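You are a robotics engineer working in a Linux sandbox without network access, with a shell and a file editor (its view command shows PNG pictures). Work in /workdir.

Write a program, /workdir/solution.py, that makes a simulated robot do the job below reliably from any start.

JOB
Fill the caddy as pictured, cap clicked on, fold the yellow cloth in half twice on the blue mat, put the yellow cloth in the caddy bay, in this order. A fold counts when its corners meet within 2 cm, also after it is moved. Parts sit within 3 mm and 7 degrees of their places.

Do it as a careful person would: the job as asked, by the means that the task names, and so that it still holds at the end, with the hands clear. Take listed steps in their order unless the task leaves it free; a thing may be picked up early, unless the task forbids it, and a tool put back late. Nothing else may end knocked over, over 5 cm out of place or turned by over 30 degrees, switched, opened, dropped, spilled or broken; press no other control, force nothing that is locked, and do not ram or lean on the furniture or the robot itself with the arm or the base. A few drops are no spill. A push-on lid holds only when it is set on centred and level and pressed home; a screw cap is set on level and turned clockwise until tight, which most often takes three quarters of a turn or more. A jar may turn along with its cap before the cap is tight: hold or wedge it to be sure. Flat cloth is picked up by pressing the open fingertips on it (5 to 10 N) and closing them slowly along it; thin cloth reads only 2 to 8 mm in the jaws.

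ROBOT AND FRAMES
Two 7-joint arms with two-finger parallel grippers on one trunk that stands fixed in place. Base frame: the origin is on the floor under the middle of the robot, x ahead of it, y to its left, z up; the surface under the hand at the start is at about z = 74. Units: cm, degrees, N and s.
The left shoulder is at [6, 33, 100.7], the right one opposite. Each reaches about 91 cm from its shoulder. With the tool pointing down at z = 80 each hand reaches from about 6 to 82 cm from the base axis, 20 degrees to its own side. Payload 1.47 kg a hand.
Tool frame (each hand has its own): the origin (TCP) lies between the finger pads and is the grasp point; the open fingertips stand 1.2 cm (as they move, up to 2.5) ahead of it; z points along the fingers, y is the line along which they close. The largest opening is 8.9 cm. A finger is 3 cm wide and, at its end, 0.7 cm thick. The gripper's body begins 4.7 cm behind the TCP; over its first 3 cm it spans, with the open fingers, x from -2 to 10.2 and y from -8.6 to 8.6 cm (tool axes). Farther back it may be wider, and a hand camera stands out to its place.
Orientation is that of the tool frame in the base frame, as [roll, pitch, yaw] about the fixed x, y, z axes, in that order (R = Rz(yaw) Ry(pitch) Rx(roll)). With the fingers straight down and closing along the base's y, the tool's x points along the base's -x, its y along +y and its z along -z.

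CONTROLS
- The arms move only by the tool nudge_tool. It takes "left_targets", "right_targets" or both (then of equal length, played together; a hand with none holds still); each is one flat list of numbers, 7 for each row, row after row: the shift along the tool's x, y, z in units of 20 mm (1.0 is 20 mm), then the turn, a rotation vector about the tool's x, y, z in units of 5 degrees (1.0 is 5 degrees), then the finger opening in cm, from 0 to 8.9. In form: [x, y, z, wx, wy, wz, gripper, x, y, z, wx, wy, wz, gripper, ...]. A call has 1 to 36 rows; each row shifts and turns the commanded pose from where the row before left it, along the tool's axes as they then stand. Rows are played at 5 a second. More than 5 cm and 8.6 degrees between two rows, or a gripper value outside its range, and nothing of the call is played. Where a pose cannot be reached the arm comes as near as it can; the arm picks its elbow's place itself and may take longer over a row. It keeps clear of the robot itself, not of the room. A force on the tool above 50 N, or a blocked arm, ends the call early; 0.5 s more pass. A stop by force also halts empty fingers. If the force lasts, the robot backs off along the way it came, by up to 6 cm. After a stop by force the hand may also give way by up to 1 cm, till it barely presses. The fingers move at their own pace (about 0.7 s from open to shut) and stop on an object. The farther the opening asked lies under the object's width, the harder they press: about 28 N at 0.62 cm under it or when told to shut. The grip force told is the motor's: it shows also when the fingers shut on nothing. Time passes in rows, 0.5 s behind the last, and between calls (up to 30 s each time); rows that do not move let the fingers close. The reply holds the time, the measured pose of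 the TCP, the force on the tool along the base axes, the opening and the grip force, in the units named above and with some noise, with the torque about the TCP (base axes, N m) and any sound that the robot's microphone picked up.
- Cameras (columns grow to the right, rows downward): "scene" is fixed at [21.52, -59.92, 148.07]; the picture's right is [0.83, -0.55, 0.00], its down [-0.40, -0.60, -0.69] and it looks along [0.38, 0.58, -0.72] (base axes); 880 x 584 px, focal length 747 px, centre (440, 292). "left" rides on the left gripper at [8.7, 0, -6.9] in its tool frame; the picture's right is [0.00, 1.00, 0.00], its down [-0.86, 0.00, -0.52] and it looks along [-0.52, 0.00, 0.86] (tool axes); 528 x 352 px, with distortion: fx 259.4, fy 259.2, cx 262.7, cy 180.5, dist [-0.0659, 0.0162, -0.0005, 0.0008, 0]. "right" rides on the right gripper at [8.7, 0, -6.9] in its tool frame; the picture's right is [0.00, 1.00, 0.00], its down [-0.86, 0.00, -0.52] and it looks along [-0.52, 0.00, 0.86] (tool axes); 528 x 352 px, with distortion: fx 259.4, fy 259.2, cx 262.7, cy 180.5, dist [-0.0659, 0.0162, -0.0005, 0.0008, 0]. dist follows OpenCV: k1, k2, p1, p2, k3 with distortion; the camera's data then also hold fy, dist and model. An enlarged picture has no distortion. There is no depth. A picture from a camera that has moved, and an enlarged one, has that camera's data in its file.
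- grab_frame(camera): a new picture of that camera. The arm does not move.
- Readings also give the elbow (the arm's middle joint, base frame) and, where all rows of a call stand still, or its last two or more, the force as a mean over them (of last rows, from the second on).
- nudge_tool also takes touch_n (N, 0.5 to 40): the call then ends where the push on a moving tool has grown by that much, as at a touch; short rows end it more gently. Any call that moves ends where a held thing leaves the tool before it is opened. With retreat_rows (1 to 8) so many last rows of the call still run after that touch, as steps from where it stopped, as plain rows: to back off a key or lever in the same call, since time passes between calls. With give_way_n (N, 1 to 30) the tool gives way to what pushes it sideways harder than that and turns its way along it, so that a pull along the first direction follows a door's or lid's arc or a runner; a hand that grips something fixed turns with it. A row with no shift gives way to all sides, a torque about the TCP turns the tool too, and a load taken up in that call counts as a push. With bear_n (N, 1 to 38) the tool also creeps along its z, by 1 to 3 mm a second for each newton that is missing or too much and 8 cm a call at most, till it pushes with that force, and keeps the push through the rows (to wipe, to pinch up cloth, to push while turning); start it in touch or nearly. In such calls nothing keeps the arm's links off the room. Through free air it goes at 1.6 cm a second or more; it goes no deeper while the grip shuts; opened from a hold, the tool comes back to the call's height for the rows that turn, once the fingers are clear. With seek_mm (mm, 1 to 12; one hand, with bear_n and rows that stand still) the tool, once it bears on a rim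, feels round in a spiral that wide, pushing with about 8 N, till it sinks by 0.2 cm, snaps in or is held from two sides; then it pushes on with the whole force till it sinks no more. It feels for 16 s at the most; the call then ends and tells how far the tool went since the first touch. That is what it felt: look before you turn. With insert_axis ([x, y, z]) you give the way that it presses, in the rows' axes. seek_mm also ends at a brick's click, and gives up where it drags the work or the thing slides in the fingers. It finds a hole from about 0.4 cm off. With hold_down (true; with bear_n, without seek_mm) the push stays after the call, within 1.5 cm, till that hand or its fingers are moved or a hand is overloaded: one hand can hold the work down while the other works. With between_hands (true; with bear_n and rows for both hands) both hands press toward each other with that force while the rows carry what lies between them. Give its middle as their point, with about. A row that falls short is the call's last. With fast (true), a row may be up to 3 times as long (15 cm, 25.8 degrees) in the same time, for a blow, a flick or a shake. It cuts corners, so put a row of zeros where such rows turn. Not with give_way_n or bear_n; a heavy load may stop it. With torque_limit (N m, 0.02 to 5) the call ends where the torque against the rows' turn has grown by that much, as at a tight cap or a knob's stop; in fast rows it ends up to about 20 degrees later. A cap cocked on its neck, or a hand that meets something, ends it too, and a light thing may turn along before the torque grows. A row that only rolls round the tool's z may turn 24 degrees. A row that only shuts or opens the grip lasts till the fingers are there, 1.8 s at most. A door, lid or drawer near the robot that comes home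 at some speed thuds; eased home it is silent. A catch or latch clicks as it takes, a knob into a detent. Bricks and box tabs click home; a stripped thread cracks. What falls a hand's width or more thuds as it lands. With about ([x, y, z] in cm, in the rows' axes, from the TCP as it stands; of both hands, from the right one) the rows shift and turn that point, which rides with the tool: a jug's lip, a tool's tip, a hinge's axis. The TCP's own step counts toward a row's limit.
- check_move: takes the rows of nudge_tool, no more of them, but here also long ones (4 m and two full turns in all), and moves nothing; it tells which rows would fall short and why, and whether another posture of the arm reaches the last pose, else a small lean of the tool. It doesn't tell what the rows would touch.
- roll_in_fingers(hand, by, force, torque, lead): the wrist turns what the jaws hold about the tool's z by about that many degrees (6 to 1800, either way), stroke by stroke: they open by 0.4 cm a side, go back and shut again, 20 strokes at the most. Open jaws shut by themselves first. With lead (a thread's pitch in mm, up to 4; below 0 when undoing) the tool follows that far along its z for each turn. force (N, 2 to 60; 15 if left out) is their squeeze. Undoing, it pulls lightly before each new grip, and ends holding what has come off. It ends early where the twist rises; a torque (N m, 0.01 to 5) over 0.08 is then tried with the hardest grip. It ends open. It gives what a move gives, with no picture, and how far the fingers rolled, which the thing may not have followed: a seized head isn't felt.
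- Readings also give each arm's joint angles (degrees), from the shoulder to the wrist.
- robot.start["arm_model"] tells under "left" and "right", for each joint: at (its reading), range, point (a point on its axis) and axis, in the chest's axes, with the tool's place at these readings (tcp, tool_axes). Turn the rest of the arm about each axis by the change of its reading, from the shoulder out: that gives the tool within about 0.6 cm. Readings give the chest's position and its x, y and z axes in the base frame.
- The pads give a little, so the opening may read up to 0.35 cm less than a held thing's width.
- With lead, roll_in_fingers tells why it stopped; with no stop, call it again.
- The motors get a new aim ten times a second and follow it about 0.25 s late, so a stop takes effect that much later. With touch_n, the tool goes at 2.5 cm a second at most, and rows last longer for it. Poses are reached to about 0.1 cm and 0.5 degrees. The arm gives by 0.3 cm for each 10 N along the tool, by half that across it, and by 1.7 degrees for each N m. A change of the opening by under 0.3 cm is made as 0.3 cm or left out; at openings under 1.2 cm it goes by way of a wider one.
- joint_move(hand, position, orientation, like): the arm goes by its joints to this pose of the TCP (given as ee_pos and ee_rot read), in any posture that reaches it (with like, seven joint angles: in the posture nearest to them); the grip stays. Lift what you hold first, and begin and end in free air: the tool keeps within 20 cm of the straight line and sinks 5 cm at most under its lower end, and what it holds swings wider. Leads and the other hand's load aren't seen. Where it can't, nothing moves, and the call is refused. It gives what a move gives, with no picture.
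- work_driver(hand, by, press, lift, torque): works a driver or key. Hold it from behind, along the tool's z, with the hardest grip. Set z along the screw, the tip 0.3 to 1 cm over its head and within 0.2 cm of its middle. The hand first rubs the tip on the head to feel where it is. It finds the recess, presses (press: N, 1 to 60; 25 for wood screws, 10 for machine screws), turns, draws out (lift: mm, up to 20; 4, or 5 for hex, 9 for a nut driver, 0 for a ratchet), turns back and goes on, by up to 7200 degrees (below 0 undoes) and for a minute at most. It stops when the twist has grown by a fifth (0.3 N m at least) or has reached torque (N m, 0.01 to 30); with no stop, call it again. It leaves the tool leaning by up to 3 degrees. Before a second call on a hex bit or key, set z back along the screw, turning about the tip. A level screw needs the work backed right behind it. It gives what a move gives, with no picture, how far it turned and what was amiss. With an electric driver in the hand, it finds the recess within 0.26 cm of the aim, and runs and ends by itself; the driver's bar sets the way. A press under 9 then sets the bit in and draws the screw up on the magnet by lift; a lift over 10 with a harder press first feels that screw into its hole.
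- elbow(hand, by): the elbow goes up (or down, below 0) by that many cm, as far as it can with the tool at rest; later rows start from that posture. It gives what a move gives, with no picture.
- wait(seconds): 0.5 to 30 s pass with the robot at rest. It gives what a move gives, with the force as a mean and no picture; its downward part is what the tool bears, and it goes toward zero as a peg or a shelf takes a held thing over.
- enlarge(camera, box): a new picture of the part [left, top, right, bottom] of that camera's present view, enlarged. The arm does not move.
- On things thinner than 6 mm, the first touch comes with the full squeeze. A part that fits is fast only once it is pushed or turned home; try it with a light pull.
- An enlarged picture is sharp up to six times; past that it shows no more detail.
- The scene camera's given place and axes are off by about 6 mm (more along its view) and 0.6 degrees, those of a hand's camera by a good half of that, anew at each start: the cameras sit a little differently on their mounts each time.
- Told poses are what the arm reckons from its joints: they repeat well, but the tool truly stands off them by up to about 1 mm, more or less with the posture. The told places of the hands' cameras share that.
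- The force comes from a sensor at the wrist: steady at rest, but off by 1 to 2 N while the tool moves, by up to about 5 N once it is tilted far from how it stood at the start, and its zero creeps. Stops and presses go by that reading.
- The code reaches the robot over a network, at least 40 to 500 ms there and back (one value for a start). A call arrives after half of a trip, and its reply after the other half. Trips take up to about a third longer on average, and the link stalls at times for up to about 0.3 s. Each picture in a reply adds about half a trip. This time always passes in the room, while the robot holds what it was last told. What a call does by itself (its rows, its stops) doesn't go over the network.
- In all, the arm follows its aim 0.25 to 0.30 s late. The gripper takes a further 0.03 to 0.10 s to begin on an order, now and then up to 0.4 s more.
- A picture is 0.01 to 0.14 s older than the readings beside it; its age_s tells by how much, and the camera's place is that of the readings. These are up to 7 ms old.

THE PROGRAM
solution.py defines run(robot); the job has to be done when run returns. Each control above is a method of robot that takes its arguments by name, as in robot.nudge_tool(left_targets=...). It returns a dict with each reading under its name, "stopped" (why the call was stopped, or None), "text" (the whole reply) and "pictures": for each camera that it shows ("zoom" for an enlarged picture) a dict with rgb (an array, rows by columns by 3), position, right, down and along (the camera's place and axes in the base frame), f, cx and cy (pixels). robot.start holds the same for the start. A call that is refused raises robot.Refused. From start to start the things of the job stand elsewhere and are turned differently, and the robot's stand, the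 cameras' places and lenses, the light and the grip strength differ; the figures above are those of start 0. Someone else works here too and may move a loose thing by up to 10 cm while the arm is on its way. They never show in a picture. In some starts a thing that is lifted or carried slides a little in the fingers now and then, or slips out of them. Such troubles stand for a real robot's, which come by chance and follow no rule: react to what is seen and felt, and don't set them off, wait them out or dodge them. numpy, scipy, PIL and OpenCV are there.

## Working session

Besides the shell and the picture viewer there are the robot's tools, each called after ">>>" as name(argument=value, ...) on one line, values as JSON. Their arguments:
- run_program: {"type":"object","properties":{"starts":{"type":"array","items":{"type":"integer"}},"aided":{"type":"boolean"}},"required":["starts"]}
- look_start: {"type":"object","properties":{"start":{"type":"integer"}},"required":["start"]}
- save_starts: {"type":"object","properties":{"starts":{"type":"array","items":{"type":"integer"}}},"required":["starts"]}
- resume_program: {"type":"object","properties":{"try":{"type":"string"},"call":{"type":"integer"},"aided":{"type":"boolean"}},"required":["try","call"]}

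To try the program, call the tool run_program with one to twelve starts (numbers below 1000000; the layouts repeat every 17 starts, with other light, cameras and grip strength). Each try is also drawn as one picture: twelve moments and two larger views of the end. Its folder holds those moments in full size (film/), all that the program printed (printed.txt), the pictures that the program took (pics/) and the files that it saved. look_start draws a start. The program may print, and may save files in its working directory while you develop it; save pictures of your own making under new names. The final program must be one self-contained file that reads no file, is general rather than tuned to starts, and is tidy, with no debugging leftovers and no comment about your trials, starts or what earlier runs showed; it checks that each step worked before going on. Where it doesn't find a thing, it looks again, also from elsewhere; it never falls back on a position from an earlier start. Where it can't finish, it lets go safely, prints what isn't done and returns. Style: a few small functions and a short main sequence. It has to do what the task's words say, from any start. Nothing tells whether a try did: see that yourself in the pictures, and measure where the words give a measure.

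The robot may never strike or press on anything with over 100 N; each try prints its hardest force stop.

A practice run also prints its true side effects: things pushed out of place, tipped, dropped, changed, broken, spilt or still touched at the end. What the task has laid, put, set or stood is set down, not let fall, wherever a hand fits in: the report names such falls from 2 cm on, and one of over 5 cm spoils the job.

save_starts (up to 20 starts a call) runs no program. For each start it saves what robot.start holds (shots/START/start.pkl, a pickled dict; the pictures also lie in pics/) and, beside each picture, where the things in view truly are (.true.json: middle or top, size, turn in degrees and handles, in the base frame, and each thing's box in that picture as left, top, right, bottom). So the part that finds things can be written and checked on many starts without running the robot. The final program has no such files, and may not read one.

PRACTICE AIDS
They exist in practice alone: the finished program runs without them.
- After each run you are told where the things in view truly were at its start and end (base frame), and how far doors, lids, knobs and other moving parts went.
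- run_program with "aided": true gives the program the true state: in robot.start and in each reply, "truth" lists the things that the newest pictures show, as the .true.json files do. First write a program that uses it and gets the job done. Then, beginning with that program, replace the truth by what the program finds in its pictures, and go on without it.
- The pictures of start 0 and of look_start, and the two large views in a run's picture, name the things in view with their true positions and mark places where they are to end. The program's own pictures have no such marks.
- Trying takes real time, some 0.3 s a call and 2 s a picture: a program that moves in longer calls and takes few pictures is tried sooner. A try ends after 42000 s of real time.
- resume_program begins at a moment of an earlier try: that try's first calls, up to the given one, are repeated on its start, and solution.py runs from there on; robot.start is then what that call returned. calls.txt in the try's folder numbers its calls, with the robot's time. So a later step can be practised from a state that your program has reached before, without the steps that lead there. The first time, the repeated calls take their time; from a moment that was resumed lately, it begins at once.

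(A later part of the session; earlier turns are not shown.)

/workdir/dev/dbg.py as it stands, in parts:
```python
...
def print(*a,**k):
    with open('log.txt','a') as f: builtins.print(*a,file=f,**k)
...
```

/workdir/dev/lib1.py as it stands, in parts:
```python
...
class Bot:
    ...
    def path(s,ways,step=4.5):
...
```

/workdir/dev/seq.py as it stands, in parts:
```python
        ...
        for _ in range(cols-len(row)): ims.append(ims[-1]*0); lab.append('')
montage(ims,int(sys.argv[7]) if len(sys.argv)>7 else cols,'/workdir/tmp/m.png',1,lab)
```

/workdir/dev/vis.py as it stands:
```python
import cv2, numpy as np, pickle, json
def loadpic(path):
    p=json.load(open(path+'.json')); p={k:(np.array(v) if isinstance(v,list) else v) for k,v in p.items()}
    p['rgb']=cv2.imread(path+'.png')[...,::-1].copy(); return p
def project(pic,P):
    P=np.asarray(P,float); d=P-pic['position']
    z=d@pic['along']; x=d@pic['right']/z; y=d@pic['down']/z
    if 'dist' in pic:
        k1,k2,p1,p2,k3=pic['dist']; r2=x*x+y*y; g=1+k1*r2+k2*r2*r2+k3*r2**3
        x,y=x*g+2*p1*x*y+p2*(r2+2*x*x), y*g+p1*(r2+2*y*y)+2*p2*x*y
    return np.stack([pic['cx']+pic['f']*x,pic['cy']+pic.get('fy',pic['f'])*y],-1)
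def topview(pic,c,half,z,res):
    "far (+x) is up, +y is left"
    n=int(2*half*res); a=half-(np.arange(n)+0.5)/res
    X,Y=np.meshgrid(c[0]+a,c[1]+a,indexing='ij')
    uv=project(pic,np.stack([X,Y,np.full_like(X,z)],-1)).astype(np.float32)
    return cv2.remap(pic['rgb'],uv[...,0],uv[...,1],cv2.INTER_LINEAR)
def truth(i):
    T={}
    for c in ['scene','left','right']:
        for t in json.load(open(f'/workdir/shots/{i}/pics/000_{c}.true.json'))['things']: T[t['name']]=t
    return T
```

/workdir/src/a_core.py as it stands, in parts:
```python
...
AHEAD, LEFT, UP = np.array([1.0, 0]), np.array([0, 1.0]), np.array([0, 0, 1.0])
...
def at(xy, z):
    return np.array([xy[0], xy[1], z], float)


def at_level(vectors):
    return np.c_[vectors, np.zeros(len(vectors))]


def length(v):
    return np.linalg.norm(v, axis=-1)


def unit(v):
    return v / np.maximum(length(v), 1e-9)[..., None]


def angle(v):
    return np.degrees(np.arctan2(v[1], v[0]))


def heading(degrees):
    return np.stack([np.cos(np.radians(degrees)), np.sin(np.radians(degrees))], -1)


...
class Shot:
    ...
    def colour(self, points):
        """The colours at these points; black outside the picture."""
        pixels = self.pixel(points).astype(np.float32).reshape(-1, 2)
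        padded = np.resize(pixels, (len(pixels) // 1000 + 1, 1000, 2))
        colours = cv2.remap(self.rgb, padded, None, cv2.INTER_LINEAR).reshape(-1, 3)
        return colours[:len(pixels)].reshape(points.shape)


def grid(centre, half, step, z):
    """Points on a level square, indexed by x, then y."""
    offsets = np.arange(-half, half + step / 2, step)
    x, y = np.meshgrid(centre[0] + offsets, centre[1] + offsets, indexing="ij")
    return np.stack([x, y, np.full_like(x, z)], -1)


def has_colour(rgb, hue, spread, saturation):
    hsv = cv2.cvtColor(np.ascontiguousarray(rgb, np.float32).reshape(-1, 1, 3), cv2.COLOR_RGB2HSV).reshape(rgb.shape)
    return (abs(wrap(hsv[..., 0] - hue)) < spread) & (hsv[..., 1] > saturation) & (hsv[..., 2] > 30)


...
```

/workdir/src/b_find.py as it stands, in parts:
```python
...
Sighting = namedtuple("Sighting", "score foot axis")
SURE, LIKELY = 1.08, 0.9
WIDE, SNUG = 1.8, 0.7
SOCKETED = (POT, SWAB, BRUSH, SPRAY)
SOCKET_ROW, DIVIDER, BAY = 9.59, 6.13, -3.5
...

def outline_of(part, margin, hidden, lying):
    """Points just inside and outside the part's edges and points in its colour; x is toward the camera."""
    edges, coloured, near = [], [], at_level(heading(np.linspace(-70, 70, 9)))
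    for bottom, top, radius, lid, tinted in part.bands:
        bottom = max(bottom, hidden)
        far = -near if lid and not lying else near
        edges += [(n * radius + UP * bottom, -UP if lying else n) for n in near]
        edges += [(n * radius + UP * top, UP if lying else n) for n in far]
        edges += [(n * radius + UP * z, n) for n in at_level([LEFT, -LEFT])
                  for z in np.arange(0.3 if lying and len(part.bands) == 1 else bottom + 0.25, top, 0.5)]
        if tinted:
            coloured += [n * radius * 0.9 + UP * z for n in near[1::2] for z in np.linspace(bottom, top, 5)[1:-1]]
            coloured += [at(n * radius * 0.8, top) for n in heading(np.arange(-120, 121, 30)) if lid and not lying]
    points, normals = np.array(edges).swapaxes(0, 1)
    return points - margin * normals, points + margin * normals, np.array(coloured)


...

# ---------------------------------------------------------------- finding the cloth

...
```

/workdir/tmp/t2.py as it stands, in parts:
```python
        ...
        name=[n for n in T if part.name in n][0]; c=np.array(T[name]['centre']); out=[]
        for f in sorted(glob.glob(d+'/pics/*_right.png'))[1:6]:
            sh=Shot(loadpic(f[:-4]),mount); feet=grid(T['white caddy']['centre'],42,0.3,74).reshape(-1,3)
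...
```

```bash
cd /workdir; cut -c1-330 runs/043_start26/log.txt | sed 's/array//g' | sed -n 7,60p; echo; echo =========; cut -c1-330 runs/043_start28/log.txt | sed 's/array//g' | sed -n 7,75p
```

```text
MAT [49.88 13.38] [[50.2, 13.5, 74.1], -90.0, None] [[53.7, -9.4, 75.4], 176.0, 1]
  note putty pot [1.25 1.02] [ 35.37 -10.4   74.  ] [0. 0. 1.] [[35.2, -10.5, 76.1], -87.0, 0]
PLAN putty pot (1.2, Grasp(yaw=67.58051147743062, lean=([0., 0.]))) (0.4980084938989493, Grasp(yaw=49.58899665807719, lean=([0., 0.]))) 4.9
LOCATE putty pot [(1.3, ([ 35.29, -10.42,  74.  ]), 0), (1.03, ([36.14, -8.51, 76.35]), -130), (1.3, ([ 35.29, -10.52,  74.  ]), 0), (1.04, ([ 37.79, -10.81,  76.35]), -176)] [[35.2, -10.5, 76.1], -87.0, 0]
  held 4.64 [ 0.02 -0.09 -0.04] [ 0.3  0.  -0.1]
OVER True [ 53.71  -9.47 176.4   -0.31  -0.93] [[53.7, -9.4, 75.4], 176.0, 1] [[46.6, -18.5, 90.3], -106.0, 1] [ 46.62 -18.51  93.07]
  down [-0.01  0.06 -0.01] [ 0.  -0.6  0.9] True
SEATED putty pot 1.29 [-0.04 -0.02  0.  ] [ 46.53 -18.6   74.45] [[46.5, -18.5, 76.5], -105.0, 1] 71.7
  note swab tube [1.16 0.82] [ 36.02 -22.05  74.  ] [0. 0. 1.] [[35.9, -22.1, 78.0], -57.0, 0]
PLAN swab tube (1.16, Grasp(yaw=70.0386031075256, lean=([0., 0.]))) (1.1199999999999999, Grasp(yaw=7.120209709416656, lean=([0., 0.]))) 6.3
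LOCATE swab tube [(1.15, ([ 35.98, -22.13,  74.  ]), 0), (0.93, ([ 28.08, -20.63,  75.3 ]), -9), (1.23, ([ 35.96, -22.07,  74.  ]), 0), (1.0, ([ 32.27, -29.21,  75.3 ]), 62)] [[35.9, -22.1, 78.0], -57.0, 0]
  held 2.5 [-0.   -0.01  0.07] [ 0.4 -0.2  0.2]
OVER True [ 53.73  -9.44 176.24  -0.3   -1.23] [[53.7, -9.4, 75.4], 176.0, 1] [[51.8, -18.9, 90.6], -119.0, 0] [ 51.92 -18.95  93.  ]
  down [ 0.02 -0.01  0.01] [ 0.6 -0.2  0.7] True
SEATED swab tube 1.18 [-0.04  0.1   0.  ] [ 51.82 -18.96  74.47] [[51.8, -18.9, 78.4], -119.0, 1] 108.8
  note dust brush [1.28 0.63] [ 36.96 -15.62  74.  ] [0. 0. 1.] [[37.0, -15.8, 78.4], -107.0, 0]
PLAN dust brush (1.2, Grasp(yaw=59.30301227616583, lean=([0., 0.]))) (1.0999999999999999, Grasp(yaw=-4.46086751654741, lean=([ 0., -0.]))) 9
LOCATE dust brush [(1.29, ([ 37.08, -15.74,  74.  ]), 0), (0.69, ([ 39.53, -17.53,  75.05]), 144), (1.27, ([ 37.04, -15.76,  74.  ]), 0), (0.75, ([ 38.82, -13.32,  75.05]), -126)] [[37.0, -15.8, 78.4], -107.0, 0]
  held 2.07 [ 0.07  0.01 -0.02] [0.1 0.1 0. ]
   !! 131.2 stopped in row 1 (right hand): the held thing left the tool; the commanded pose is now the measured one
   !! 131.2 heard: thud
UPSET stopped in row 1 (right hand): the held thing left the tool; the commanded pose is now the measured one [ 37.08 -15.7   93.06] [[37.0, -15.8, 78.4], -109.0, 0]
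  note dust brush [1.29 0.99] [ 37.11 -15.73  74.  ] [0. 0. 1.] [[37.0, -15.8, 78.4], -109.0, 0]
PLAN dust brush (1.2, Grasp(yaw=59.04017171934065, lean=([0., 0.]))) (1.0999999999999999, Grasp(yaw=-4.46758564815074, lean=([ 0., -0.]))) 9
LOCATE dust brush [(1.28, ([ 37.05, -15.73,  74.  ]), 0), (0.74, ([ 38.52, -16.37,  75.05]), 155), (1.29, ([ 37.01, -15.77,  74.  ]), 0), (0.78, ([ 38.83, -13.39,  75.05]), -127)] [[37.0, -15.8, 78.4], -109.0, 0]
  held 2.07 [ 0.04  0.05 -0.02] [ 0.  -0.1 -0.1]
OVER True [ 53.73  -9.42 176.23  -0.34  -1.05] [[53.7, -9.4, 75.4], 176.0, 1] [[55.6, -19.1, 88.3], -172.0, 1] [ 55.75 -19.14  92.85]
  down [ 0.    0.01 -0.07] [ 0.8 -0.6  0.6] True
SEATED dust brush 1.17 [-0.08 -0.08  0.  ] [ 55.54 -19.25  74.44] [[55.5, -19.2, 78.8], -172.0, 1] 168.8
  note screen spray [0.97 0.   1.02 0.62 1.1  0.  ] [ 39.89 -28.97  74.  ] [0. 0. 1.] [[39.8, -29.0, 79.3], 63.0, 0]
PLAN screen spray (1.2, Grasp(yaw=36.77315966638699, lean=([0., 0.]))) (1.14, Grasp(yaw=13.990633518918328, lean=([0., 0.]))) 6.8
LOCATE screen spray [(1.12, ([ 39.95, -29.07,  74.  ]), 0), (0.63, ([ 38.1 , -26.86,  75.7 ]), -42), (1.09, ([ 39.91, -28.91,  74.  ]), 0), (0.61, ([ 38.12, -30.49,  75.7 ]), 45)] [[39.8, -29.0, 79.3], 63.0, 0]
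  held 3.39 [-0.03  0.   -0.05] [0.1 0.1 0.1]
OVER True [ 53.64  -9.48 175.74  -0.01  -1.03] [[53.6, -9.4, 75.4], 176.0, 1] [[60.1, -19.6, 91.4], 41.0, 1] [ 60.27 -19.59  92.88]
  down [ 0.04 -0.04 -0.04] [0.  0.  0.3] True
SEATED screen spray 1.08 [0.02 0.5  0.  ] [ 60.04 -19.63  74.44] [[60.0, -19.6, 79.7], 41.0, 1] 212.4
  note spray cap [1.29 1.08] [ 55.82 -30.51  74.  ] [0. 0. 1.] [[55.8, -30.6, 75.4], 45.0, 0]
PLAN spray cap (1.1199999999999999, Grasp(yaw=-7.134512316031433, lean=([ 0., -0.]))) (1.16, Grasp(yaw=23.96712907018302, lean=([0., 0.]))) 3.3
LOCATE spray cap [(1.29, ([ 55.78, -30.65,  74.  ]), 0), (1.17, ([ 54.37, -30.4 ,  75.3 ]), -22), (1.23, ([ 55.76, -30.63,  74.  ]), 0), (1.17, ([ 56.25, -31.94,  75.3 ]), 99)] [[55.8, -30.6, 75.4], 45.0, 0]
  held 1.64 [ 0.02  0.02 -0.06] [-0.1 -0.3 -0.4]
UPSET the part is not in the fingers [ 55.8  -30.61  77.24] [[61.2, -31.6, 75.4], 45.0, 0]
  note spray cap [1.29 1.02] [ 61.3  -31.62  74.  ] [0. 0. 1.] [[61.2, -31.6, 75.4], 45.0, 0]
PLAN spray cap (0.96, Grasp(yaw=-88.56647468653414, lean=([ 0., -0.]))) (1.16, Grasp(yaw=23.91388024747296, lean=([0., 0.]))) 3.3
LOCATE spray cap [(1.24, ([ 61.24, -31.62,  74.  ]), 0), (1.14, ([ 59.89, -31.43,  75.3 ]), -14), (1.21, ([ 61.26, -31.6 ,  74.  ]), 0), (1.13, ([ 61.09, -30.22,  75.3 ]), -78)] [[61.2, -31.6, 75.4], 45.0, 0]
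  held 2.57 [0.   0.04 0.01] [-0.1 -0.2 -0.1]
OVER True [ 53.62  -9.5  175.65  -0.04  -0.88] [[53.6, -9.4, 75.4], 176.0, 1] [[60.1, -19.5, 91.3], 158.0, 0] [ 60.12 -19.57  92.94]
  down [-0.   -0.06  0.74] [-0.2 -0.6 -0.3] True
   !! 268.7 stopped in row 2 (right hand): it sank and bears again, or is held from two sides; the commanded pose is now t
  seek [ 0.12 -0.02 -0.17] stopped in row 2 (right hand): it sank and bears again, or is held from two sides; the commanded pose is now the measured one 268.7
   !! 270.9 heard: snap
  press [ 60.32 -19.55  85.74] [-6.  -2.4 18.9] True [[60.3, -19.4, 84.1], 158.0, 2]
SEATED spray cap 1.27 [ 0.   -0.02  0.  ] [ 60.04 -19.61  82.74] [[60.0, -19.6, 84.1], 158.0, 1] 275.8
DONE

=========
MAT [70.38  3.12] [[70.2, 3.5, 74.1], -90.0, None] [[74.7, -28.3, 75.3], -90.0, 0]
  note putty pot [1.3 1. ] [ 55.08 -21.14  74.  ] [0. 0. 1.] [[55.0, -21.2, 76.1], -150.0, 0]
PLAN putty pot (0.53, Grasp(yaw=-66.41223269833273, lean=([ 18.01, -41.24]))) (0.11891628361131962, Grasp(yaw=38.63853735486675, lean=([35.15, 28.1 ]))) 4.9
LOCATE putty pot [(1.3, ([ 55.04, -21.14,  74.  ]), 0), (1.03, ([ 56.75, -22.47,  76.35]), 152), (1.3, ([ 55.06, -21.14,  74.  ]), 0), (1.02, ([ 57.6 , -20.99,  76.35]), 173)] [[55.0, -21.2, 76.1], -150.0, 0]
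  held 4.61 [-0.01 -0.02  0.05] [-2.   0.   4.1]
OVER True [ 74.82 -28.15 -90.13   0.04  -0.27] [[74.7, -28.3, 75.3], -90.0, 0] [[84.3, -34.9, 89.7], -41.0, 1] [ 84.35 -34.95  93.07]
  down [-0.03 -0.04  2.3 ] [-0.6  1.3 -0.1] True
  seek [ 0.07 -0.06  0.74] None 87.2
SEATED putty pot 1.26 [-0.02 -0.02  0.  ] [ 84.36 -34.81  74.41] [[84.2, -34.9, 76.5], -41.0, 0] 92.1
  note swab tube [1.16 1.06] [ 53.53 -27.53  74.  ] [0. 0. 1.] [[53.4, -27.6, 78.0], 25.0, 0]
PLAN swab tube (0.76, Grasp(yaw=-33.43149827030487, lean=([ 25.04, -16.53]))) (0.8599999999999999, Grasp(yaw=12.52176986830047, lean=([29.29,  6.5 ]))) 8
LOCATE swab tube [(1.24, ([ 53.47, -27.49,  74.  ]), 0), (1.0, ([ 48.09, -33.26,  75.3 ]), 47), (1.18, ([ 53.49, -27.65,  74.  ]), 0), (0.96, ([ 46.26, -24.5 ,  75.3 ]), -23)] [[53.4, -27.6, 78.0], 25.0, 0]
  held 2.52 [0.01 0.05 0.05] [-0.6  0.7  1.3]
OVER True [ 75.07 -27.82 -92.35   0.03  -0.28] [[74.9, -27.9, 75.3], -92.0, 0] [[84.6, -29.7, 89.0], 70.0, 0] [ 84.58 -29.69  93.  ]
  down [0.08 0.06 0.05] [-0.2  1.   1.4] True
SEATED swab tube 1.22 [-0.02  0.14  0.  ] [ 84.71 -29.48  74.41] [[84.6, -29.4, 78.4], 70.0, 0] 129.3
  note dust brush [1.29 0.77] [ 56.23 -32.    74.  ] [0. 0. 1.] [[56.2, -32.0, 78.4], -90.0, 0]
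PLAN dust brush (0.75, Grasp(yaw=31.138890961581563, lean=([38.52, 23.27]))) (-0.11559257675685425, Grasp(yaw=45.37735544718283, lean=([31.61, 32.03]))) 9
LOCATE dust brush [(1.28, ([ 56.31, -31.98,  74.  ]), 0), (0.74, ([ 57.24, -30.36,  75.05]), -111), (1.29, ([ 56.31, -31.92,  74.  ]), 0), (0.82, ([ 58.65, -30.85,  75.05]), -155)] [[56.2, -32.0, 78.4], -90.0, 0]
  held 2.04 [-0.    0.02  0.06] [-0.7  1.3  3.7]
OVER True [ 75.15 -27.7  -92.22   0.04  -0.28] [[75.1, -27.8, 75.3], -92.0, 0] [[84.9, -25.6, 88.4], -76.0, 0] [ 84.92 -25.62  93.06]
  down [ 0.04 -0.01  0.08] [-0.4  1.2  0.6] True
SEATED dust brush 1.16 [ 0.2  -0.42  0.  ] [ 84.85 -25.52  74.42] [[84.7, -25.5, 78.8], -76.0, 0] 164.6
  note screen spray [1.08 0.58 1.16 0.6 ] [ 62.83 -43.33  74.  ] [0. 0. 1.] [[62.8, -43.4, 79.3], -25.0, 0]
PLAN screen spray (0.85, Grasp(yaw=19.701505084898706, lean=([32.95, 11.8 ]))) (-0.5252006242305141, Grasp(yaw=-1.385314670991221, lean=([34.99, -0.85]))) 8.4
LOCATE screen spray [(1.15, ([ 62.81, -43.43,  74.  ]), 0), (0.76, ([ 62.44, -41.15,  75.7 ]), -91), (1.04, ([ 62.91, -43.33,  74.  ]), 0), (0.66, ([ 60.51, -44.  ,  75.7 ]), 41)] [[62.8, -43.4, 79.3], -25.0, 0]
  held 3.4 [-0.01  0.01 -0.02] [-0.3  1.3  1.2]
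OVER True [ 75.21 -27.74 -92.05   0.04   0.34] [[75.1, -27.8, 75.3], -92.0, 0] [[85.0, -21.0, 89.9], -46.0, 0] [ 85.06 -21.05  93.08]
  down [ 0.09  0.   -0.06] [-0.2  1.3  1.9] True
SEATED screen spray 1.07 [-0.26  0.44  0.  ] [ 85.18 -20.94  74.48] [[85.1, -21.0, 79.7], -46.0, 0] 205.1
  note spray cap [1.29 1.19] [ 55.05 -37.22  74.  ] [0. 0. 1.] [[55.0, -37.2, 75.4], -67.0, 0]
PLAN spray cap (0.85, Grasp(yaw=25.081345484176943, lean=([31.7 , 14.84]))) (0.83, Grasp(yaw=28.634945610365534, lean=([30.72, 16.77]))) 3.3
LOCATE spray cap [(1.3, ([ 55.11, -37.24,  74.  ]), 0), (1.17, ([ 54.76, -35.89,  75.3 ]), -80), (1.27, ([ 55.09, -37.22,  74.  ]), 0), (1.18, ([ 56.09, -38.19,  75.3 ]), 123)] [[55.0, -37.2, 75.4], -67.0, 0]
  held 2.6 [-0.05  0.03 -0.02] [0.  1.2 0.9]
OVER False [ 75.21 -27.64 -92.71   0.06   0.34] [[75.2, -27.7, 75.3], -92.0, 0] [[85.3, -21.1, 91.1], -63.0, 0] [ 85.33 -21.1   93.05]
OVER False [ 75.21 -27.64 -92.71   0.06   0.34] [[75.2, -27.7, 75.3], -92.0, 0] [[85.0, -20.9, 91.1], -63.0, 0] [ 85.08 -20.89  92.98]
OVER False [ 75.21 -27.64 -92.71   0.06   0.34] [[75.2, -27.7, 75.3], -92.0, 0] [[85.1, -21.1, 91.1], -63.0, 0] [ 85.1  -21.1   92.99]
  set down [ 0.11 -0.02 -0.01] 2.56 [[55.1, -37.3, 75.4], -71.0, 0]
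  note spray cap [1.3  1.11] [ 55.03 -37.26  74.  ] [0. 0. 1.] [[55.0, -37.3, 75.4], -71.0, 0]
PLAN spray cap (0.85, Grasp(yaw=25.03726990132213, lean=([31.71, 14.81]))) (0.83, Grasp(yaw=28.62721495384976, lean=([30.72, 16.77]))) 3.3
LOCATE spray cap [(1.3, ([ 55.11, -37.28,  74.  ]), 0), (1.18, ([ 54.43, -36.06,  75.3 ]), -54), (1.27, ([ 55.09, -37.3 ,  74.  ]), 0), (1.17, ([ 53.8 , -37.73,  75.3 ]), 15)] [[55.0, -37.3, 75.4], -71.0, 0]
  held 2.56 [ 0.02  0.01 -0.06] [0.  1.3 0.7]
OVER False [ 75.23 -27.7  -92.46   0.06   0.6 ] [[75.2, -27.7, 75.3], -92.0, 0] [[85.2, -21.0, 91.3], -68.0, 0] [ 85.18 -20.92  93.05]
OVER False [ 75.23 -27.7  -92.46   0.06   0.6 ] [[75.2, -27.7, 75.3], -92.0, 0] [[85.0, -21.0, 91.3], -67.0, 0] [ 85.05 -20.98  93.14]
OVER False [ 75.23 -27.7  -92.46   0.06   0.6 ] [[75.2, -27.7, 75.3], -92.0, 0] [[85.1, -21.1, 91.1], -68.0, 0] [ 85.16 -21.05  92.98]
  set down [ 0.15 -0.02 -0.08] 2.56 [[55.2, -37.3, 75.4], -71.0, 0]
  note spray cap [1.29 1.19] [ 55.28 -37.33  74.  ] [0. 0. 1.] [[55.2, -37.3, 75.4], -71.0, 0]
PLAN spray cap (0.85, Grasp(yaw=24.976520610229514, lean=([31.73, 14.78]))) (0.83, Grasp(yaw=28.628025480293438, lean=([30.72, 16.77]))) 3.3
LOCATE spray cap [(1.29, ([ 55.28, -37.33,  74.  ]), 0), (1.17, ([ 54.91, -35.96,  75.3 ]), -80), (1.27, ([ 55.26, -37.33,  74.  ]), 0), (1.17, ([ 56.26, -38.3 ,  75.3 ]), 124)] [[55.2, -37.3, 75.4], -71.0, 0]
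  held 2.56 [-0.05  0.    0.01] [0.1 1.4 0.9]
OVER False [ 75.28 -27.69 -92.45   0.05   0.13] [[75.2, -27.7, 75.3], -92.0, 0] [[85.1, -20.9, 91.2], -72.0, 0] [ 85.17 -20.78  93.01]
OVER False [ 75.28 -27.69 -92.45   0.05   0.13] [[75.2, -27.7, 75.3], -92.0, 0] [[85.0, -21.1, 91.2], -72.0, 0] [ 85.09 -21.04  93.08]
OVER False [ 75.28 -27.69 -92.45   0.05   0.13] [[75.2, -27.7, 75.3], -92.0, 0] [[85.1, -21.1, 91.1], -72.0, 0] [ 85.18 -20.99  92.97]
  set down [ 0.05 -0.14 -0.02] 2.52 [[55.2, -37.5, 75.4], -76.0, 1]
  note spray cap [1.3  1.14] [ 55.21 -37.49  74.  ] [0. 0. 1.] [[55.2, -37.5, 75.4], -75.0, 0]
PLAN spray cap (0.85, Grasp(yaw=24.789761809602613, lean=([31.77, 14.68]))) (0.83, Grasp(yaw=28.622553007132346, lean=([30.72, 16.77]))) 3.3
LOCATE spray cap [(1.3, ([ 55.29, -37.45,  74.  ]), 0), (1.18, ([ 54.55, -36.25,  75.3 ]), -54), (1.26, ([ 55.25, -37.45,  74.  ]), 0), (1.19, ([ 54.65, -36.11,  75.3 ]), -54)] [[55.2, -37.5, 75.4], -75.0, 0]
  held 2.56 [-0.04 -0.08 -0.02] [0.  1.6 0.8]
   !! 350.9 stopped in row 8 (right hand): the held thing left the tool; the commanded pose is now the measured one
   !! 350.9 heard: thud
UPSET stopped in row 8 (right hand): the held thing left the tool; the commanded pose is now the measured one [ 72.13 -28.09  93.03] [[70.8, -29.7, 75.7], -72.0, 90]
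  note spray cap [1.18 1.25] [ 72.18 -29.28  75.7 ] [-0.95 -0.32  0.  ] [[70.8, -29.7, 75.7], -72.0, 90]
LOCATE spray cap [(1.06, ([ 71.33, -30.06,  74.4 ]), 0), (1.27, ([ 70.38, -28.82,  75.7 ]), -67), (1.24, ([ 70.81, -29.76,  74.4 ]), 0), (1.22, ([ 70.04, -28.72,  75.7 ]), -64)] [[70.8, -29.7, 75.7], -72.0, 90]
  note spray cap [1.1  1.25] [ 69.48 -30.23  75.7 ] [0.94 0.34 0.  ] [[70.8, -29.7, 75.7], -72.0, 90]
LOCATE spray cap [(1.12, ([ 70.46, -29.34,  74.4 ]), 0), (1.28, ([ 71.41, -30.55,  75.7 ]), 114), (1.23, ([ 70.8 , -29.72,  74.4 ]), 0), (1.25, ([ 70.06, -28.66,  75.7 ]), -64)] [[70.8, -29.7, 75.7], -72.0, 90]
  note spray cap [1.21 1.27] [ 69.56 -30.2   75.7 ] [0.94 0.35 0.  ] [[70.8, -29.7, 75.7], -72.0, 90]
LOCATE spray cap [(1.11, ([ 70.51, -29.26,  74.4 ]), 0), (1.28, ([ 69.46, -30.17,  75.7 ]), 19), (1.25, ([ 70.81, -29.76,  74.4 ]), 0), (1.23, ([ 71.27, -31.33,  75.7 ]), 118)] [[70.8, -29.7, 75.7], -72.0, 90]
  note spray cap [1.19 1.06] [ 70.72 -29.64  74.4 ] [0. 0. 1.] [[70.8, -29.7, 75.7], -72.0, 90]
PLAN spray cap (0.85, Grasp(yaw=32.971805988104585, lean=([29.36, 19.05]))) (0.83, Grasp(yaw=28.638757131651545, lean=([30.72, 16.77]))) 3.3
```

```bash
cd /workdir; grep -n -A22 "def click_cap\|def push" dev/old_c_fill.txt | head -70; ls runs/043_start28/pics | tail -20
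```

```text
210:def push_till_click(arms, force):
211-    for _ in range(2):
212-        arms.go("right", dict(z=arms.position("right")[2] - 0.4 - 0.03 * force), step=0.25, touch_n=force)
213-        print("  press", arms.position("right"), arms.force("right"), "snap" in arms.reply["text"])
214-        if "snap" in arms.reply["text"] or "click" in arms.reply["text"]:
215-            return True
216-        if arms.force("right")[2] > 0.8 * force:
217-            break
218-    return False
219-
220-
221:def click_cap(bench, grasp):
222-    """Pushes the cap home, in the grip or else with the shut fingertips on its top; True if it clicked."""
223-    arms = bench.arms
224-    clicked = "snap" in arms.reply["text"] or push_till_click(arms, 14)
225-    let_go(arms, CAP, 0.7)
226-    if not clicked:
227-        axes = tool_axes(*grasp)
228-        lowest = axes[:, 2] * fingertip(0) - axes[:, 0] * 1.3 * (length(grasp.lean) > 0)
229-        top = seat_of(CAP, bench.caddy) + (0, 0, CAP.height) - lowest
230-        arms.go("right", dict(xy=top[:2], grip=0.6), dict(z=top[2] + 2))
231-        arms.go("right", dict(z=top[2] - 0.5), step=0.6, touch_n=4)
232-        clicked = "snap" in arms.reply["text"] or push_till_click(arms, 40)
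233-        arms.rise("right")
234-    return clicked
235-
236-
237-def is_seated(bench, part):
238-    """Whether a slanting look from one side or another shows the part upright in its seat."""
239-    outward = angle(seat_of(part, bench.caddy) - SHOULDER["right"])
240-    for turn in (20, -40, 80):
241-        beside = seat_of(part, bench.caddy)[:2] + heading(outward + turn - 90) * 9 - heading(outward + turn) * 2
242-        shot = bench.arms.look_at("right", beside, 36, outward + turn)
243-        bench.follow(shot)
202_right.json
202_right.png
206_right.json
206_right.png
208_right.json
208_right.png
210_right.json
210_right.png
213_right.json
213_right.png
216_right.json
216_right.png
218_right.json
218_right.png
221_right.json
221_right.png
223_right.json
223_right.png
226_right.json
226_right.png
```

```bash
cd /workdir; cat > tmp/crop.py <<'E'
import sys,json,glob,cv2,numpy as np
d=sys.argv[1]; P=np.array(eval(sys.argv[2])); n=int(sys.argv[3]); h=int(sys.argv[4]) if len(sys.argv)>4 else 30
ims=[]
for f in sorted(glob.glob(d+'/pics/*_right.png'))[-n:]:
    j=json.load(open(f[:-4]+'.json')); im=cv2.imread(f)
    A=np.array([j['right'],j['down'],j['along']]); s=A@(P-np.array(j['position'])); u=int(j['cx']+j['f']*s[0]/s[2]); v=int(j['cy']+j['f']*s[1]/s[2])
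    im=cv2.copyMakeBorder(im,200,200,200,200,cv2.BORDER_CONSTANT); c=im[v+200-h:v+200+h,u+200-h:u+200+h]
    if c.shape[:2]!=(2*h,2*h): continue
    c=cv2.resize(c,(240,240),interpolation=cv2.INTER_CUBIC); e=np.array(j['position'])-P
    cv2.putText(c,f[-13:-10]+' az%.0f el%.0f d%.0f'%(np.degrees(np.arctan2(e[1],e[0])),np.degrees(np.arctan2(e[2],np.hypot(*e[:2]))),np.linalg.norm(e)),(2,12),0,0.4,(0,0,255),1); ims.append(c)
while len(ims)%5: ims.append(np.zeros_like(ims[0]))
cv2.imwrite('tmp/m.png',np.vstack([np.hstack(ims[i:i+5]) for i in range(0,len(ims),5)]))
E
python3 tmp/crop.py runs/043_start28 "[70.8,-29.7,75.7]" 20
```

```text
(no output)
```

View /workdir/tmp/m.png

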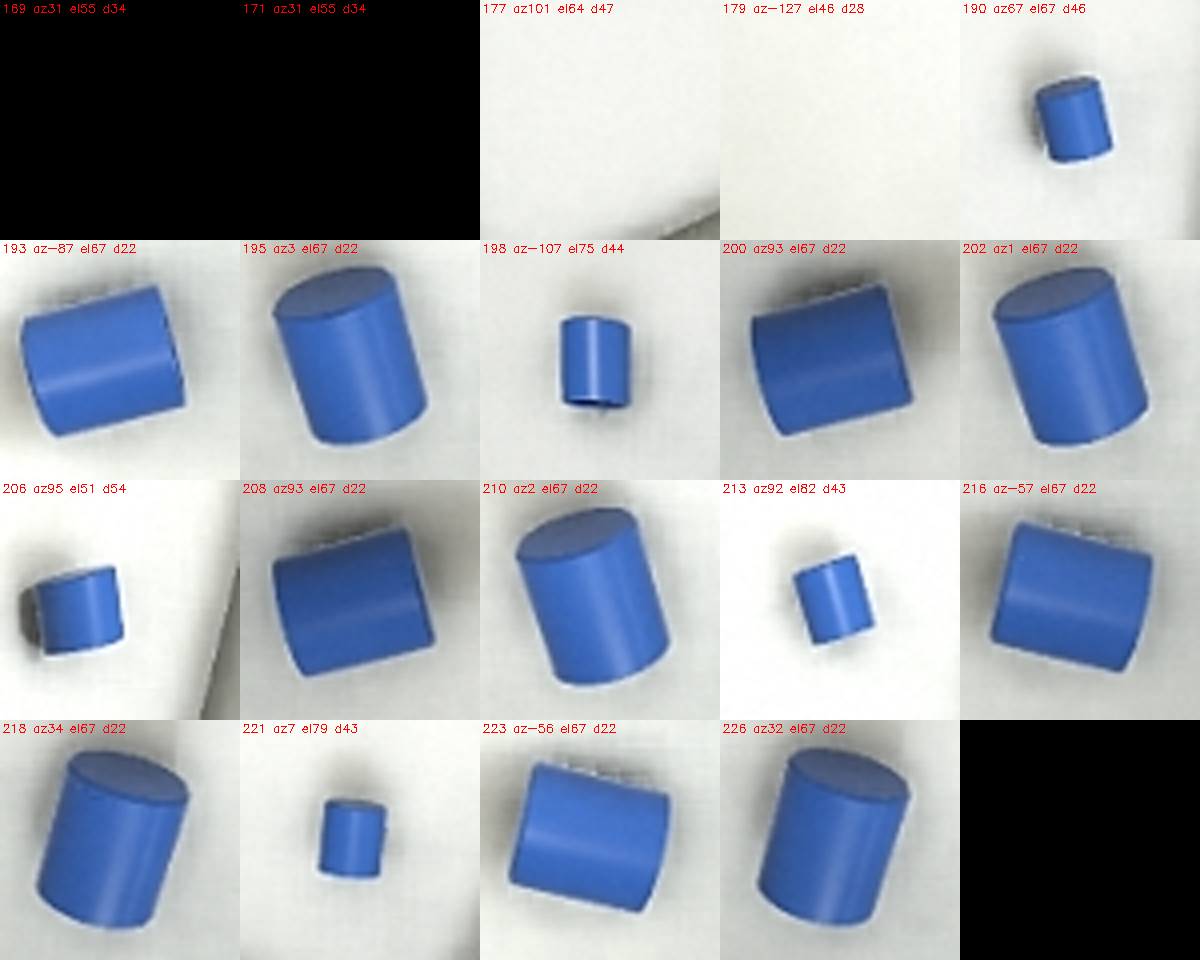

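```bash
cd /workdir; cat dev/t_lie.py; head -30 runs/043_start28/calls.txt | cut -c1-160; ls runs/043_start28/pics | head -20; head -8 runs/043_start28/log.txt | cut -c1-200; cat runs/043_start28/pics/226_right.json
```

```text
import sys,glob,time; sys.path.insert(0,'/workdir/dev')
from vis import *
g={'PARAM':{}}
exec(open('/workdir/src/a_core.py').read()+open('/workdir/src/b_find.py').read(),g); globals().update(g)
np.set_printoptions(precision=2,suppress=True,linewidth=200)
for n in ('077','080','082','085','087','090','092'):
    shot=Shot(loadpic(f'/workdir/runs/042_start26/pics/{n}_right'),np.zeros(6))
    feet=grid((48,-15),22,0.3,74).reshape(-1,3); feet=feet[~((feet[:,0]>58)&(feet[:,1]<-34))]
    for part in (BRUSH,SPRAY,CAP):
        t=time.time(); a=match_part(shot,part,feet,UP); b=find_lying(shot,part,feet)
        print(n,part.name,'%.2f'%a.score,a.foot[:2],'lying %.2f'%b.score,(b.foot+b.axis*part.height/2)[:2],'%.0f'%angle(b.axis),'%.1fs'%(time.time()-t))
1 3.5 s joint_move
2 7.9 s joint_move
3 11.0 s nudge_tool
4 11.4 s grab_frame
5 13.5 s nudge_tool
6 13.9 s grab_frame
7 17.8 s nudge_tool
8 18.1 s grab_frame
9 20.7 s nudge_tool
10 21.1 s grab_frame
11 24.6 s nudge_tool
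12 25.1 s grab_frame
13 28.6 s nudge_tool
14 29.0 s grab_frame
15 38.5 s nudge_tool
16 38.9 s grab_frame
17 40.9 s nudge_tool
18 41.3 s grab_frame
19 45.8 s nudge_tool
20 46.2 s grab_frame
21 49.8 s nudge_tool
22 50.1 s grab_frame
23 53.0 s nudge_tool
24 55.1 s nudge_tool
25 57.6 s nudge_tool
26 59.5 s nudge_tool
27 64.2 s nudge_tool
28 64.6 s grab_frame
29 66.9 s nudge_tool
30 68.7 s nudge_tool
000_left.json
000_left.png
000_right.json
000_right.png
000_scene.json
000_scene.png
005_right.json
005_right.png
008_right.json
008_right.png
010_right.json
010_right.png
013_right.json
013_right.png
015_right.json
015_right.png
018_right.json
018_right.png
021_right.json
021_right.png
CAL [ 74.8  -28.25 -90.09   0.05  -0.27   0.08  -0.     0.37   0.07  -0.46  -0.14] 0.8860441767068273
  note putty pot [1.3  1.29 1.3  1.22 0.91 0.62] [ 55.04 -21.09  74.  ] [0. 0. 1.] [[55.0, -21.2, 76.1], -150.0, 0]
  note swab tube [1.18 1.21 1.14 1.26 1.27 0.72] [ 53.52 -27.51  74.  ] [0. 0. 1.] [[53.4, -27.6, 78.0], 25.0, 0]
  note dust brush [1.26 1.29 1.15 1.24 1.24 1.12] [ 56.3  -31.91  74.  ] [0. 0. 1.] [[56.2, -32.0, 78.4], -90.0, 0]
  note screen spray [1.08 1.11 1.05 1.17 1.08 0.81] [ 62.86 -43.25  74.  ] [0. 0. 1.] [[62.8, -43.4, 79.3], -25.0, 0]
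  note spray cap [1.29 1.3  1.27 1.3  1.3  1.29] [ 55.1  -37.21  74.  ] [0. 0. 1.] [[55.0, -37.2, 75.4], -67.0, 0]
MAT [70.38  3.12] [[70.2, 3.5, 74.1], -90.0, None] [[74.7, -28.3, 75.3], -90.0, 0]
  note putty pot [1.3 1. ] [ 55.08 -21.14  74.  ] [0. 0. 1.] [[55.0, -21.2, 76.1], -150.0, 0]
{"position": [78.2, -25.02, 96.06], "right": [0.5472, -0.837, -0.001], "down": [-0.7167, -0.4693, 0.5158], "along": [-0.4322, -0.2815, -0.8567], "f": 259.4, "cx": 262.7, "cy": 180.5, "fy": 259.2, "dist": [-0.0659, 0.0162, -0.0005, 0.0008, 0], "model": "radial", "age_s": 0.039}
```

```bash
cd /workdir; cp src/b_find.py dev/old_b_find.txt; python3 - <<'E'
s=open('src/b_find.py').read()
a=s.index('def outline_of'); b=s.index('# ---------------------------------------------------------------- finding the cloth')
new='''def model_of(part, hidden, lying):
    """Short lines on the part's edges, the end (1: top, -1: foot) each belongs to, and points in its colour; x is toward the camera."""
    lines, coloured, near = [], [], at_level(heading(np.linspace(-70, 70, 9)))
    for bottom, top, radius, lid, tinted in part.bands:
        bottom = max(bottom, hidden)
        lines += [(n * radius + UP * z, np.cross(UP, n), end) for z, end in ((bottom, -(bottom < 0.2)), (top, lid)) for n in near]
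        lines += [(n * radius + UP * z, UP, 0) for n in at_level([LEFT, -LEFT])
                  for z in np.arange(0.3 if lying and len(part.bands) == 1 else bottom + 0.25, top, 0.5)]
        if tinted:
            coloured += [n * radius * 0.9 + UP * z for n in near[1::2] for z in np.linspace(bottom, top, 5)[1:-1]]
            coloured += [at(n * radius * 0.8, top) for n in heading(np.arange(-120, 121, 30)) if lid and not lying]
    return *map(np.array, zip(*lines)), np.array(coloured)


def part_frames(shot, feet, axes):
    sides = unit(np.cross(axes, shot.eye - feet))
    return np.stack([np.cross(sides, axes), sides, axes], 1)


def edge_steps(shot, feet, axes, model, margin):
    """How much the colour changes across each edge of the model; an end that faces the camera shows its far rim."""
    points, directions, ends, _ = model
    frames, facing = part_frames(shot, feet, axes), np.sign(((shot.eye - feet) * axes).sum(1))
    mirror = np.where((ends == facing[:, None])[..., None], (-1, 1, 1), 1)
    points = feet[:, None] + points * mirror @ frames
    aside = margin * unit(np.cross(directions * mirror @ frames, points - shot.eye))
    return length(np.log(shot.colour(points + aside) + 20) - np.log(shot.colour(points - aside) + 20))


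def match_part(shots, part, feet, axes, hidden=0):
    """Of these poses for the part, the one that best fits all the pictures, refined; its lowest cm may be hidden."""
    feet, axes = (values.reshape(-1, 3) for values in np.broadcast_arrays(feet, axes))
    lying = not axes[:, 2].any()
    model = model_of(part, hidden, lying)
    share = np.mean([has_colour(shot.colour(feet[:, None] + model[3] @ part_frames(shot, feet, axes)), *part.colour)
                     for shot in shots], (0, 2))
    if share.max() <= 0.4:
        return Sighting(0, feet[0], axes[0])
    feet, axes, share = (values[share > max(0.4, share.max() - 0.3)] for values in (feet, axes, share))
    score = np.minimum([edge_steps(shot, feet, axes, model, 0.2) / 0.4 for shot in shots], 1).mean((0, 2)) + 0.3 * share
    foot, axis = feet[score.argmax()], axes[score.argmax()]
    for half, step, margin in ((0.4, 0.08, 0.12), (0.12, 0.02, 0.06)):
        turns = at_level(heading(angle(axis) + np.linspace(-20, 20, 7) * half)) if lying else UP
        feet, axes = (values.reshape(-1, 3) for values in np.broadcast_arrays(grid(foot, half, step, foot[2])[..., None, :], turns))
        best = np.sqrt([edge_steps(shot, feet, axes, model, margin) for shot in shots]).mean((0, 2)).argmax()
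        foot, axis = feet[best], axes[best]
    return Sighting(score.max(), foot, axis)


def find_lying(shots, part, places):
    """How the part most likely lies on its side, with its first coloured band over one of these places."""
    places = places + UP * part.radius
    tinted = has_colour(shots[-1].colour(places + unit(shots[-1].eye - places) * part.radius), *part.colour)
    places = np.r_[places[:1], places[tinted][::1 + tinted.sum() // 3000]]
    axes = at_level(heading(np.arange(0, 360, 12)))
    return match_part(shots, part, places[:, None] - axes * sum(part.bands[0][:2]) / 2, axes)


'''
open('src/b_find.py','w').write(s[:a]+new+s[b:])
E
cat > dev/t_loc.py <<'E'
import sys,glob,time,re,json; sys.path.insert(0,'/workdir/dev')
from vis import *
def load(f):
    g={'PARAM':{}}; exec(open('/workdir/src/a_core.py').read()+open(f).read(),g); return g
N=load('/workdir/src/b_find.py'); O=load('/workdir/dev/old_b_find.txt'); UP=N['UP']
np.set_printoptions(precision=2,suppress=True,linewidth=200)
res={}
for d in sorted(glob.glob('/workdir/runs/043_*')):
    L=open(d+'/log.txt').read().split('\n'); mount=np.array(L[0][L[0].index('[')+1:L[0].index(']')].split(),float)[5:]
    pics=[f[:-5] for f in sorted(glob.glob(d+'/pics/*_right.json')) if 93<json.load(open(f))['position'][2]<98.3]
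    locs=[l for l in L if l.startswith('LOCATE')]
    k=0
    for l in locs:
        part=[p for p in (*N['SOCKETED'],N['CAP']) if p.name in l][0]; t=eval(l[l.rindex('[['):]); P=np.array(t[0])
        pair=[]
        while len(pair)<2 and k<len(pics):
            p=loadpic(pics[k]); k+=1
            if np.hypot(*(np.array(p['position'])-P)[:2])<14: pair.append(p)
        if len(pair)<2: break
        sh=[N['Shot'](p,mount) for p in pair]; z=74.4 if t[2]>45 else 74
        t0=time.time(); a=N['match_part'](sh,part,N['grid'](P+(.1,.13,0),2.4,.3,z),UP); b=N['find_lying'](sh,part,N['grid'](P,7,.3,z).reshape(-1,3)); t1=time.time()-t0
        o=[O['match_part'](s,part,N['grid'](P+(.1,.13,0),2.4,.3,z),UP) for s in sh]
        if t[2]>45: print(d[-7:],part.name,'LYING stand %.2f lie %.2f'%(a.score,b.score),(b.foot+b.axis*part.height/2-P)[:2],'%.0f'%N['angle'](b.axis),t[1]+90); continue
        res.setdefault(part.name,[]).append([a.score,b.score,*(a.foot-P)[:2],o[1].score,*((o[0].foot+o[1].foot)/2-P)[:2],t1])
for n,r in res.items():
    r=np.array(r); print(n,len(r),'stand min %.2f mean %.2f | lie max %.2f | margin min %.2f | err rms %.3f max %.2f | old %.2f err rms %.3f max %.2f | t %.1f'%(r[:,0].min(),r[:,0].mean(),r[:,1].max(),(r[:,0]-r[:,1]).min(),np.sqrt((r[:,2:4]**2).sum(1).mean()),np.hypot(*r[:,2:4].T).max(),r[:,4].mean(),np.sqrt((r[:,5:7]**2).sum(1).mean()),np.hypot(*r[:,5:7].T).max(),r[:,7].max()))
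E
python3 dev/t_loc.py
```

```text
start28 spray cap LYING stand 1.12 lie 1.27 [0.02 0.  ] -161 18.0
start28 spray cap LYING stand 1.09 lie 1.25 [0.02 0.  ] -161 18.0
start28 spray cap LYING stand 1.06 lie 1.28 [ 0.05 -0.02] -160 18.0
start28 spray cap LYING stand 1.08 lie 1.27 [ 0.01 -0.01] 17 18.0
start28 spray cap LYING stand 1.10 lie 1.26 [ 0.01 -0.02] 18 18.0
putty pot 13 stand min 1.21 mean 1.27 | lie max 0.99 | margin min 0.26 | err rms 0.095 max 0.15 | old 1.29 err rms 0.094 max 0.14 | t 0.1
swab tube 12 stand min 1.16 mean 1.18 | lie max 0.76 | margin min 0.40 | err rms 0.110 max 0.19 | old 1.20 err rms 0.100 max 0.16 | t 0.2
dust brush 13 stand min 1.21 mean 1.25 | lie max 0.67 | margin min 0.57 | err rms 0.077 max 0.11 | old 1.26 err rms 0.080 max 0.13 | t 0.1
screen spray 12 stand min 1.00 mean 1.05 | lie max 0.00 | margin min 1.00 | err rms 0.112 max 0.16 | old 1.06 err rms 0.121 max 0.25 | t 0.1
spray cap 16 stand min 1.19 mean 1.24 | lie max 1.16 | margin min 0.05 | err rms 0.088 max 0.17 | old 1.25 err rms 0.087 max 0.14 | t 0.1
```

```bash
cd /workdir; python3 - <<'E'
s=open('src/b_find.py').read()
old=s[s.index("    score = np.minimum([edge_steps"):s.index("def find_lying")]
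new='''
    def scores(feet, axes, margin):
        return np.minimum([edge_steps(shot, feet, axes, model, margin) / 0.4 for shot in shots], 1).mean((0, 2))

    best = (scores(feet, axes, 0.25) + 0.3 * share).argmax()
    foot, axis, share = feet[best], axes[best], share[best]
    for half, step, margin in ((0.4, 0.08, 0.12), (0.12, 0.02, 0.06)):
        turns = at_level(heading(angle(axis) + np.linspace(-20, 20, 7) * half)) if lying else UP
        feet, axes = (values.reshape(-1, 3) for values in np.broadcast_arrays(grid(foot, half, step, foot[2])[..., None, :], turns))
        best = np.sqrt([edge_steps(shot, feet, axes, model, margin) for shot in shots]).mean((0, 2)).argmax()
        foot, axis = feet[best], axes[best]
    return Sighting(scores(foot[None], axis[None], MARGIN)[0] + 0.3 * share, foot, axis)


'''
open('src/b_find.py','w').write(s.replace(old,new).replace("SURE, LIKELY =","MARGIN = 0.16\nSURE, LIKELY ="))
E
cat > dev/t_wide.py <<'E'
import sys,glob,time,re,json; sys.path.insert(0,'/workdir/dev')
from vis import *
N={'PARAM':{}}; exec(open('/workdir/src/a_core.py').read()+open('/workdir/src/b_find.py').read()+open('/workdir/src/c_fill.py').read(),N); UP=N['UP']
N['MARGIN']=float(sys.argv[1])
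np.set_printoptions(precision=2,suppress=True,linewidth=200)
res={}
for d in sorted(glob.glob('/workdir/runs/043_*')):
    L=open(d+'/log.txt').read().split('\n'); v=np.array(L[0][L[0].index('[')+1:L[0].index(']')].split(),float); mount=v[5:]
    b=N['Bench'].__new__(N['Bench']); b.caddy=v[:5]; b.seated=[]; b.mat=np.array(L[6][5:L[6].index(']')].split(),float); pl=b.places(b.caddy,42)
    pics=[f[:-5] for f in sorted(glob.glob(d+'/pics/*_right.json'))][1:4]
    for l,part in zip(L[1:6],(*N['SOCKETED'],N['CAP'])):
        P=np.array(eval(l[l.rindex('[['):])[0])
        for f in pics:
            sh=[N['Shot'](loadpic(f),mount)]; t0=time.time()
            a=N['match_part'](sh,part,pl,UP); c=N['find_lying'](sh,part,pl)
            res.setdefault(part.name,[]).append([a.score,np.hypot(*(a.foot-P)[:2]),c.score,np.hypot(*(c.foot+c.axis*part.height/2-P)[:2]),time.time()-t0])
for n,r in res.items():
    r=np.array(r); ok=r[:,1]<1
    print(n,'right',np.sort(r[ok,0])[[0,1,2,3,len(r[ok])//2]],'wrong',np.sort(r[~ok,0])[::-1][:4],'lying near',np.sort(r[r[:,3]<5,2])[::-1][:3],'far',np.sort(r[r[:,3]>=5,2])[::-1][:3],'lying wins',((r[:,2]>r[:,0])&(r[:,2]>0.9)).sum(),'t %.1f'%r[:,4].max())
E
python3 dev/t_loc.py; python3 dev/t_wide.py 0.16; python3 dev/t_wide.py 0.22
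```

```text
start28 spray cap LYING stand 1.02 lie 1.29 [ 0.04 -0.  ] 19 18.0
start28 spray cap LYING stand 1.00 lie 1.27 [0.02 0.  ] -161 18.0
start28 spray cap LYING stand 0.99 lie 1.29 [ 0.04 -0.02] 20 18.0
start28 spray cap LYING stand 0.97 lie 1.24 [-0.   -0.02] 17 18.0
start28 spray cap LYING stand 0.96 lie 1.28 [ 0.01 -0.02] 18 18.0
putty pot 13 stand min 1.27 mean 1.29 | lie max 0.95 | margin min 0.34 | err rms 0.095 max 0.15 | old 1.29 err rms 0.094 max 0.14 | t 0.1
swab tube 12 stand min 1.18 mean 1.19 | lie max 0.73 | margin min 0.46 | err rms 0.110 max 0.19 | old 1.20 err rms 0.100 max 0.16 | t 0.2
dust brush 13 stand min 1.19 mean 1.22 | lie max 0.65 | margin min 0.55 | err rms 0.077 max 0.11 | old 1.26 err rms 0.080 max 0.13 | t 0.1
screen spray 12 stand min 0.96 mean 1.04 | lie max 0.00 | margin min 0.96 | err rms 0.112 max 0.16 | old 1.06 err rms 0.121 max 0.25 | t 0.0
spray cap 16 stand min 1.19 mean 1.25 | lie max 1.12 | margin min 0.08 | err rms 0.088 max 0.17 | old 1.25 err rms 0.087 max 0.14 | t 0.1
putty pot right [1.11 1.13 1.13 1.15 1.26] wrong [] lying near [1.1  1.1  1.05] far [] lying wins 0 t 0.2
swab tube right [0.96 1.01 1.07 1.07 1.16] wrong [] lying near [1.09 1.09 1.08] far [0.81 0.79 0.74] lying wins 0 t 0.4
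dust brush right [1.12 1.13 1.15 1.16 1.22] wrong [0. 0.] lying near [0.98 0.91 0.91] far [0.69 0.64 0.56] lying wins 0 t 0.2
screen spray right [0.82 0.86 0.86 0.88 1.  ] wrong [] lying near [0.75 0.74 0.71] far [0.67 0.59 0.  ] lying wins 0 t 0.3
spray cap right [1.09 1.1  1.19 1.21 1.27] wrong [0.96] lying near [1.3  1.29 1.27] far [1.01 0.98 0.98] lying wins 1 t 1.5
putty pot right [1.21 1.22 1.23 1.24 1.29] wrong [] lying near [1.14 1.14 1.12] far [] lying wins 0 t 0.2
swab tube right [1.02 1.07 1.11 1.11 1.18] wrong [] lying near [1.16 1.15 1.14] far [0.83 0.81 0.78] lying wins 0 t 0.5
dust brush right [1.15 1.17 1.17 1.18 1.25] wrong [0. 0.] lying near [1.05 0.97 0.96] far [0.72 0.67 0.59] lying wins 0 t 0.2
screen spray right [0.9  0.94 0.94 0.95 1.05] wrong [] lying near [0.85 0.8  0.79] far [0.76 0.66 0.  ] lying wins 0 t 0.4
spray cap right [1.18 1.21 1.21 1.24 1.29] wrong [0.98] lying near [1.3  1.3  1.29] far [1.05 1.03 1.02] lying wins 3 t 1.8
```

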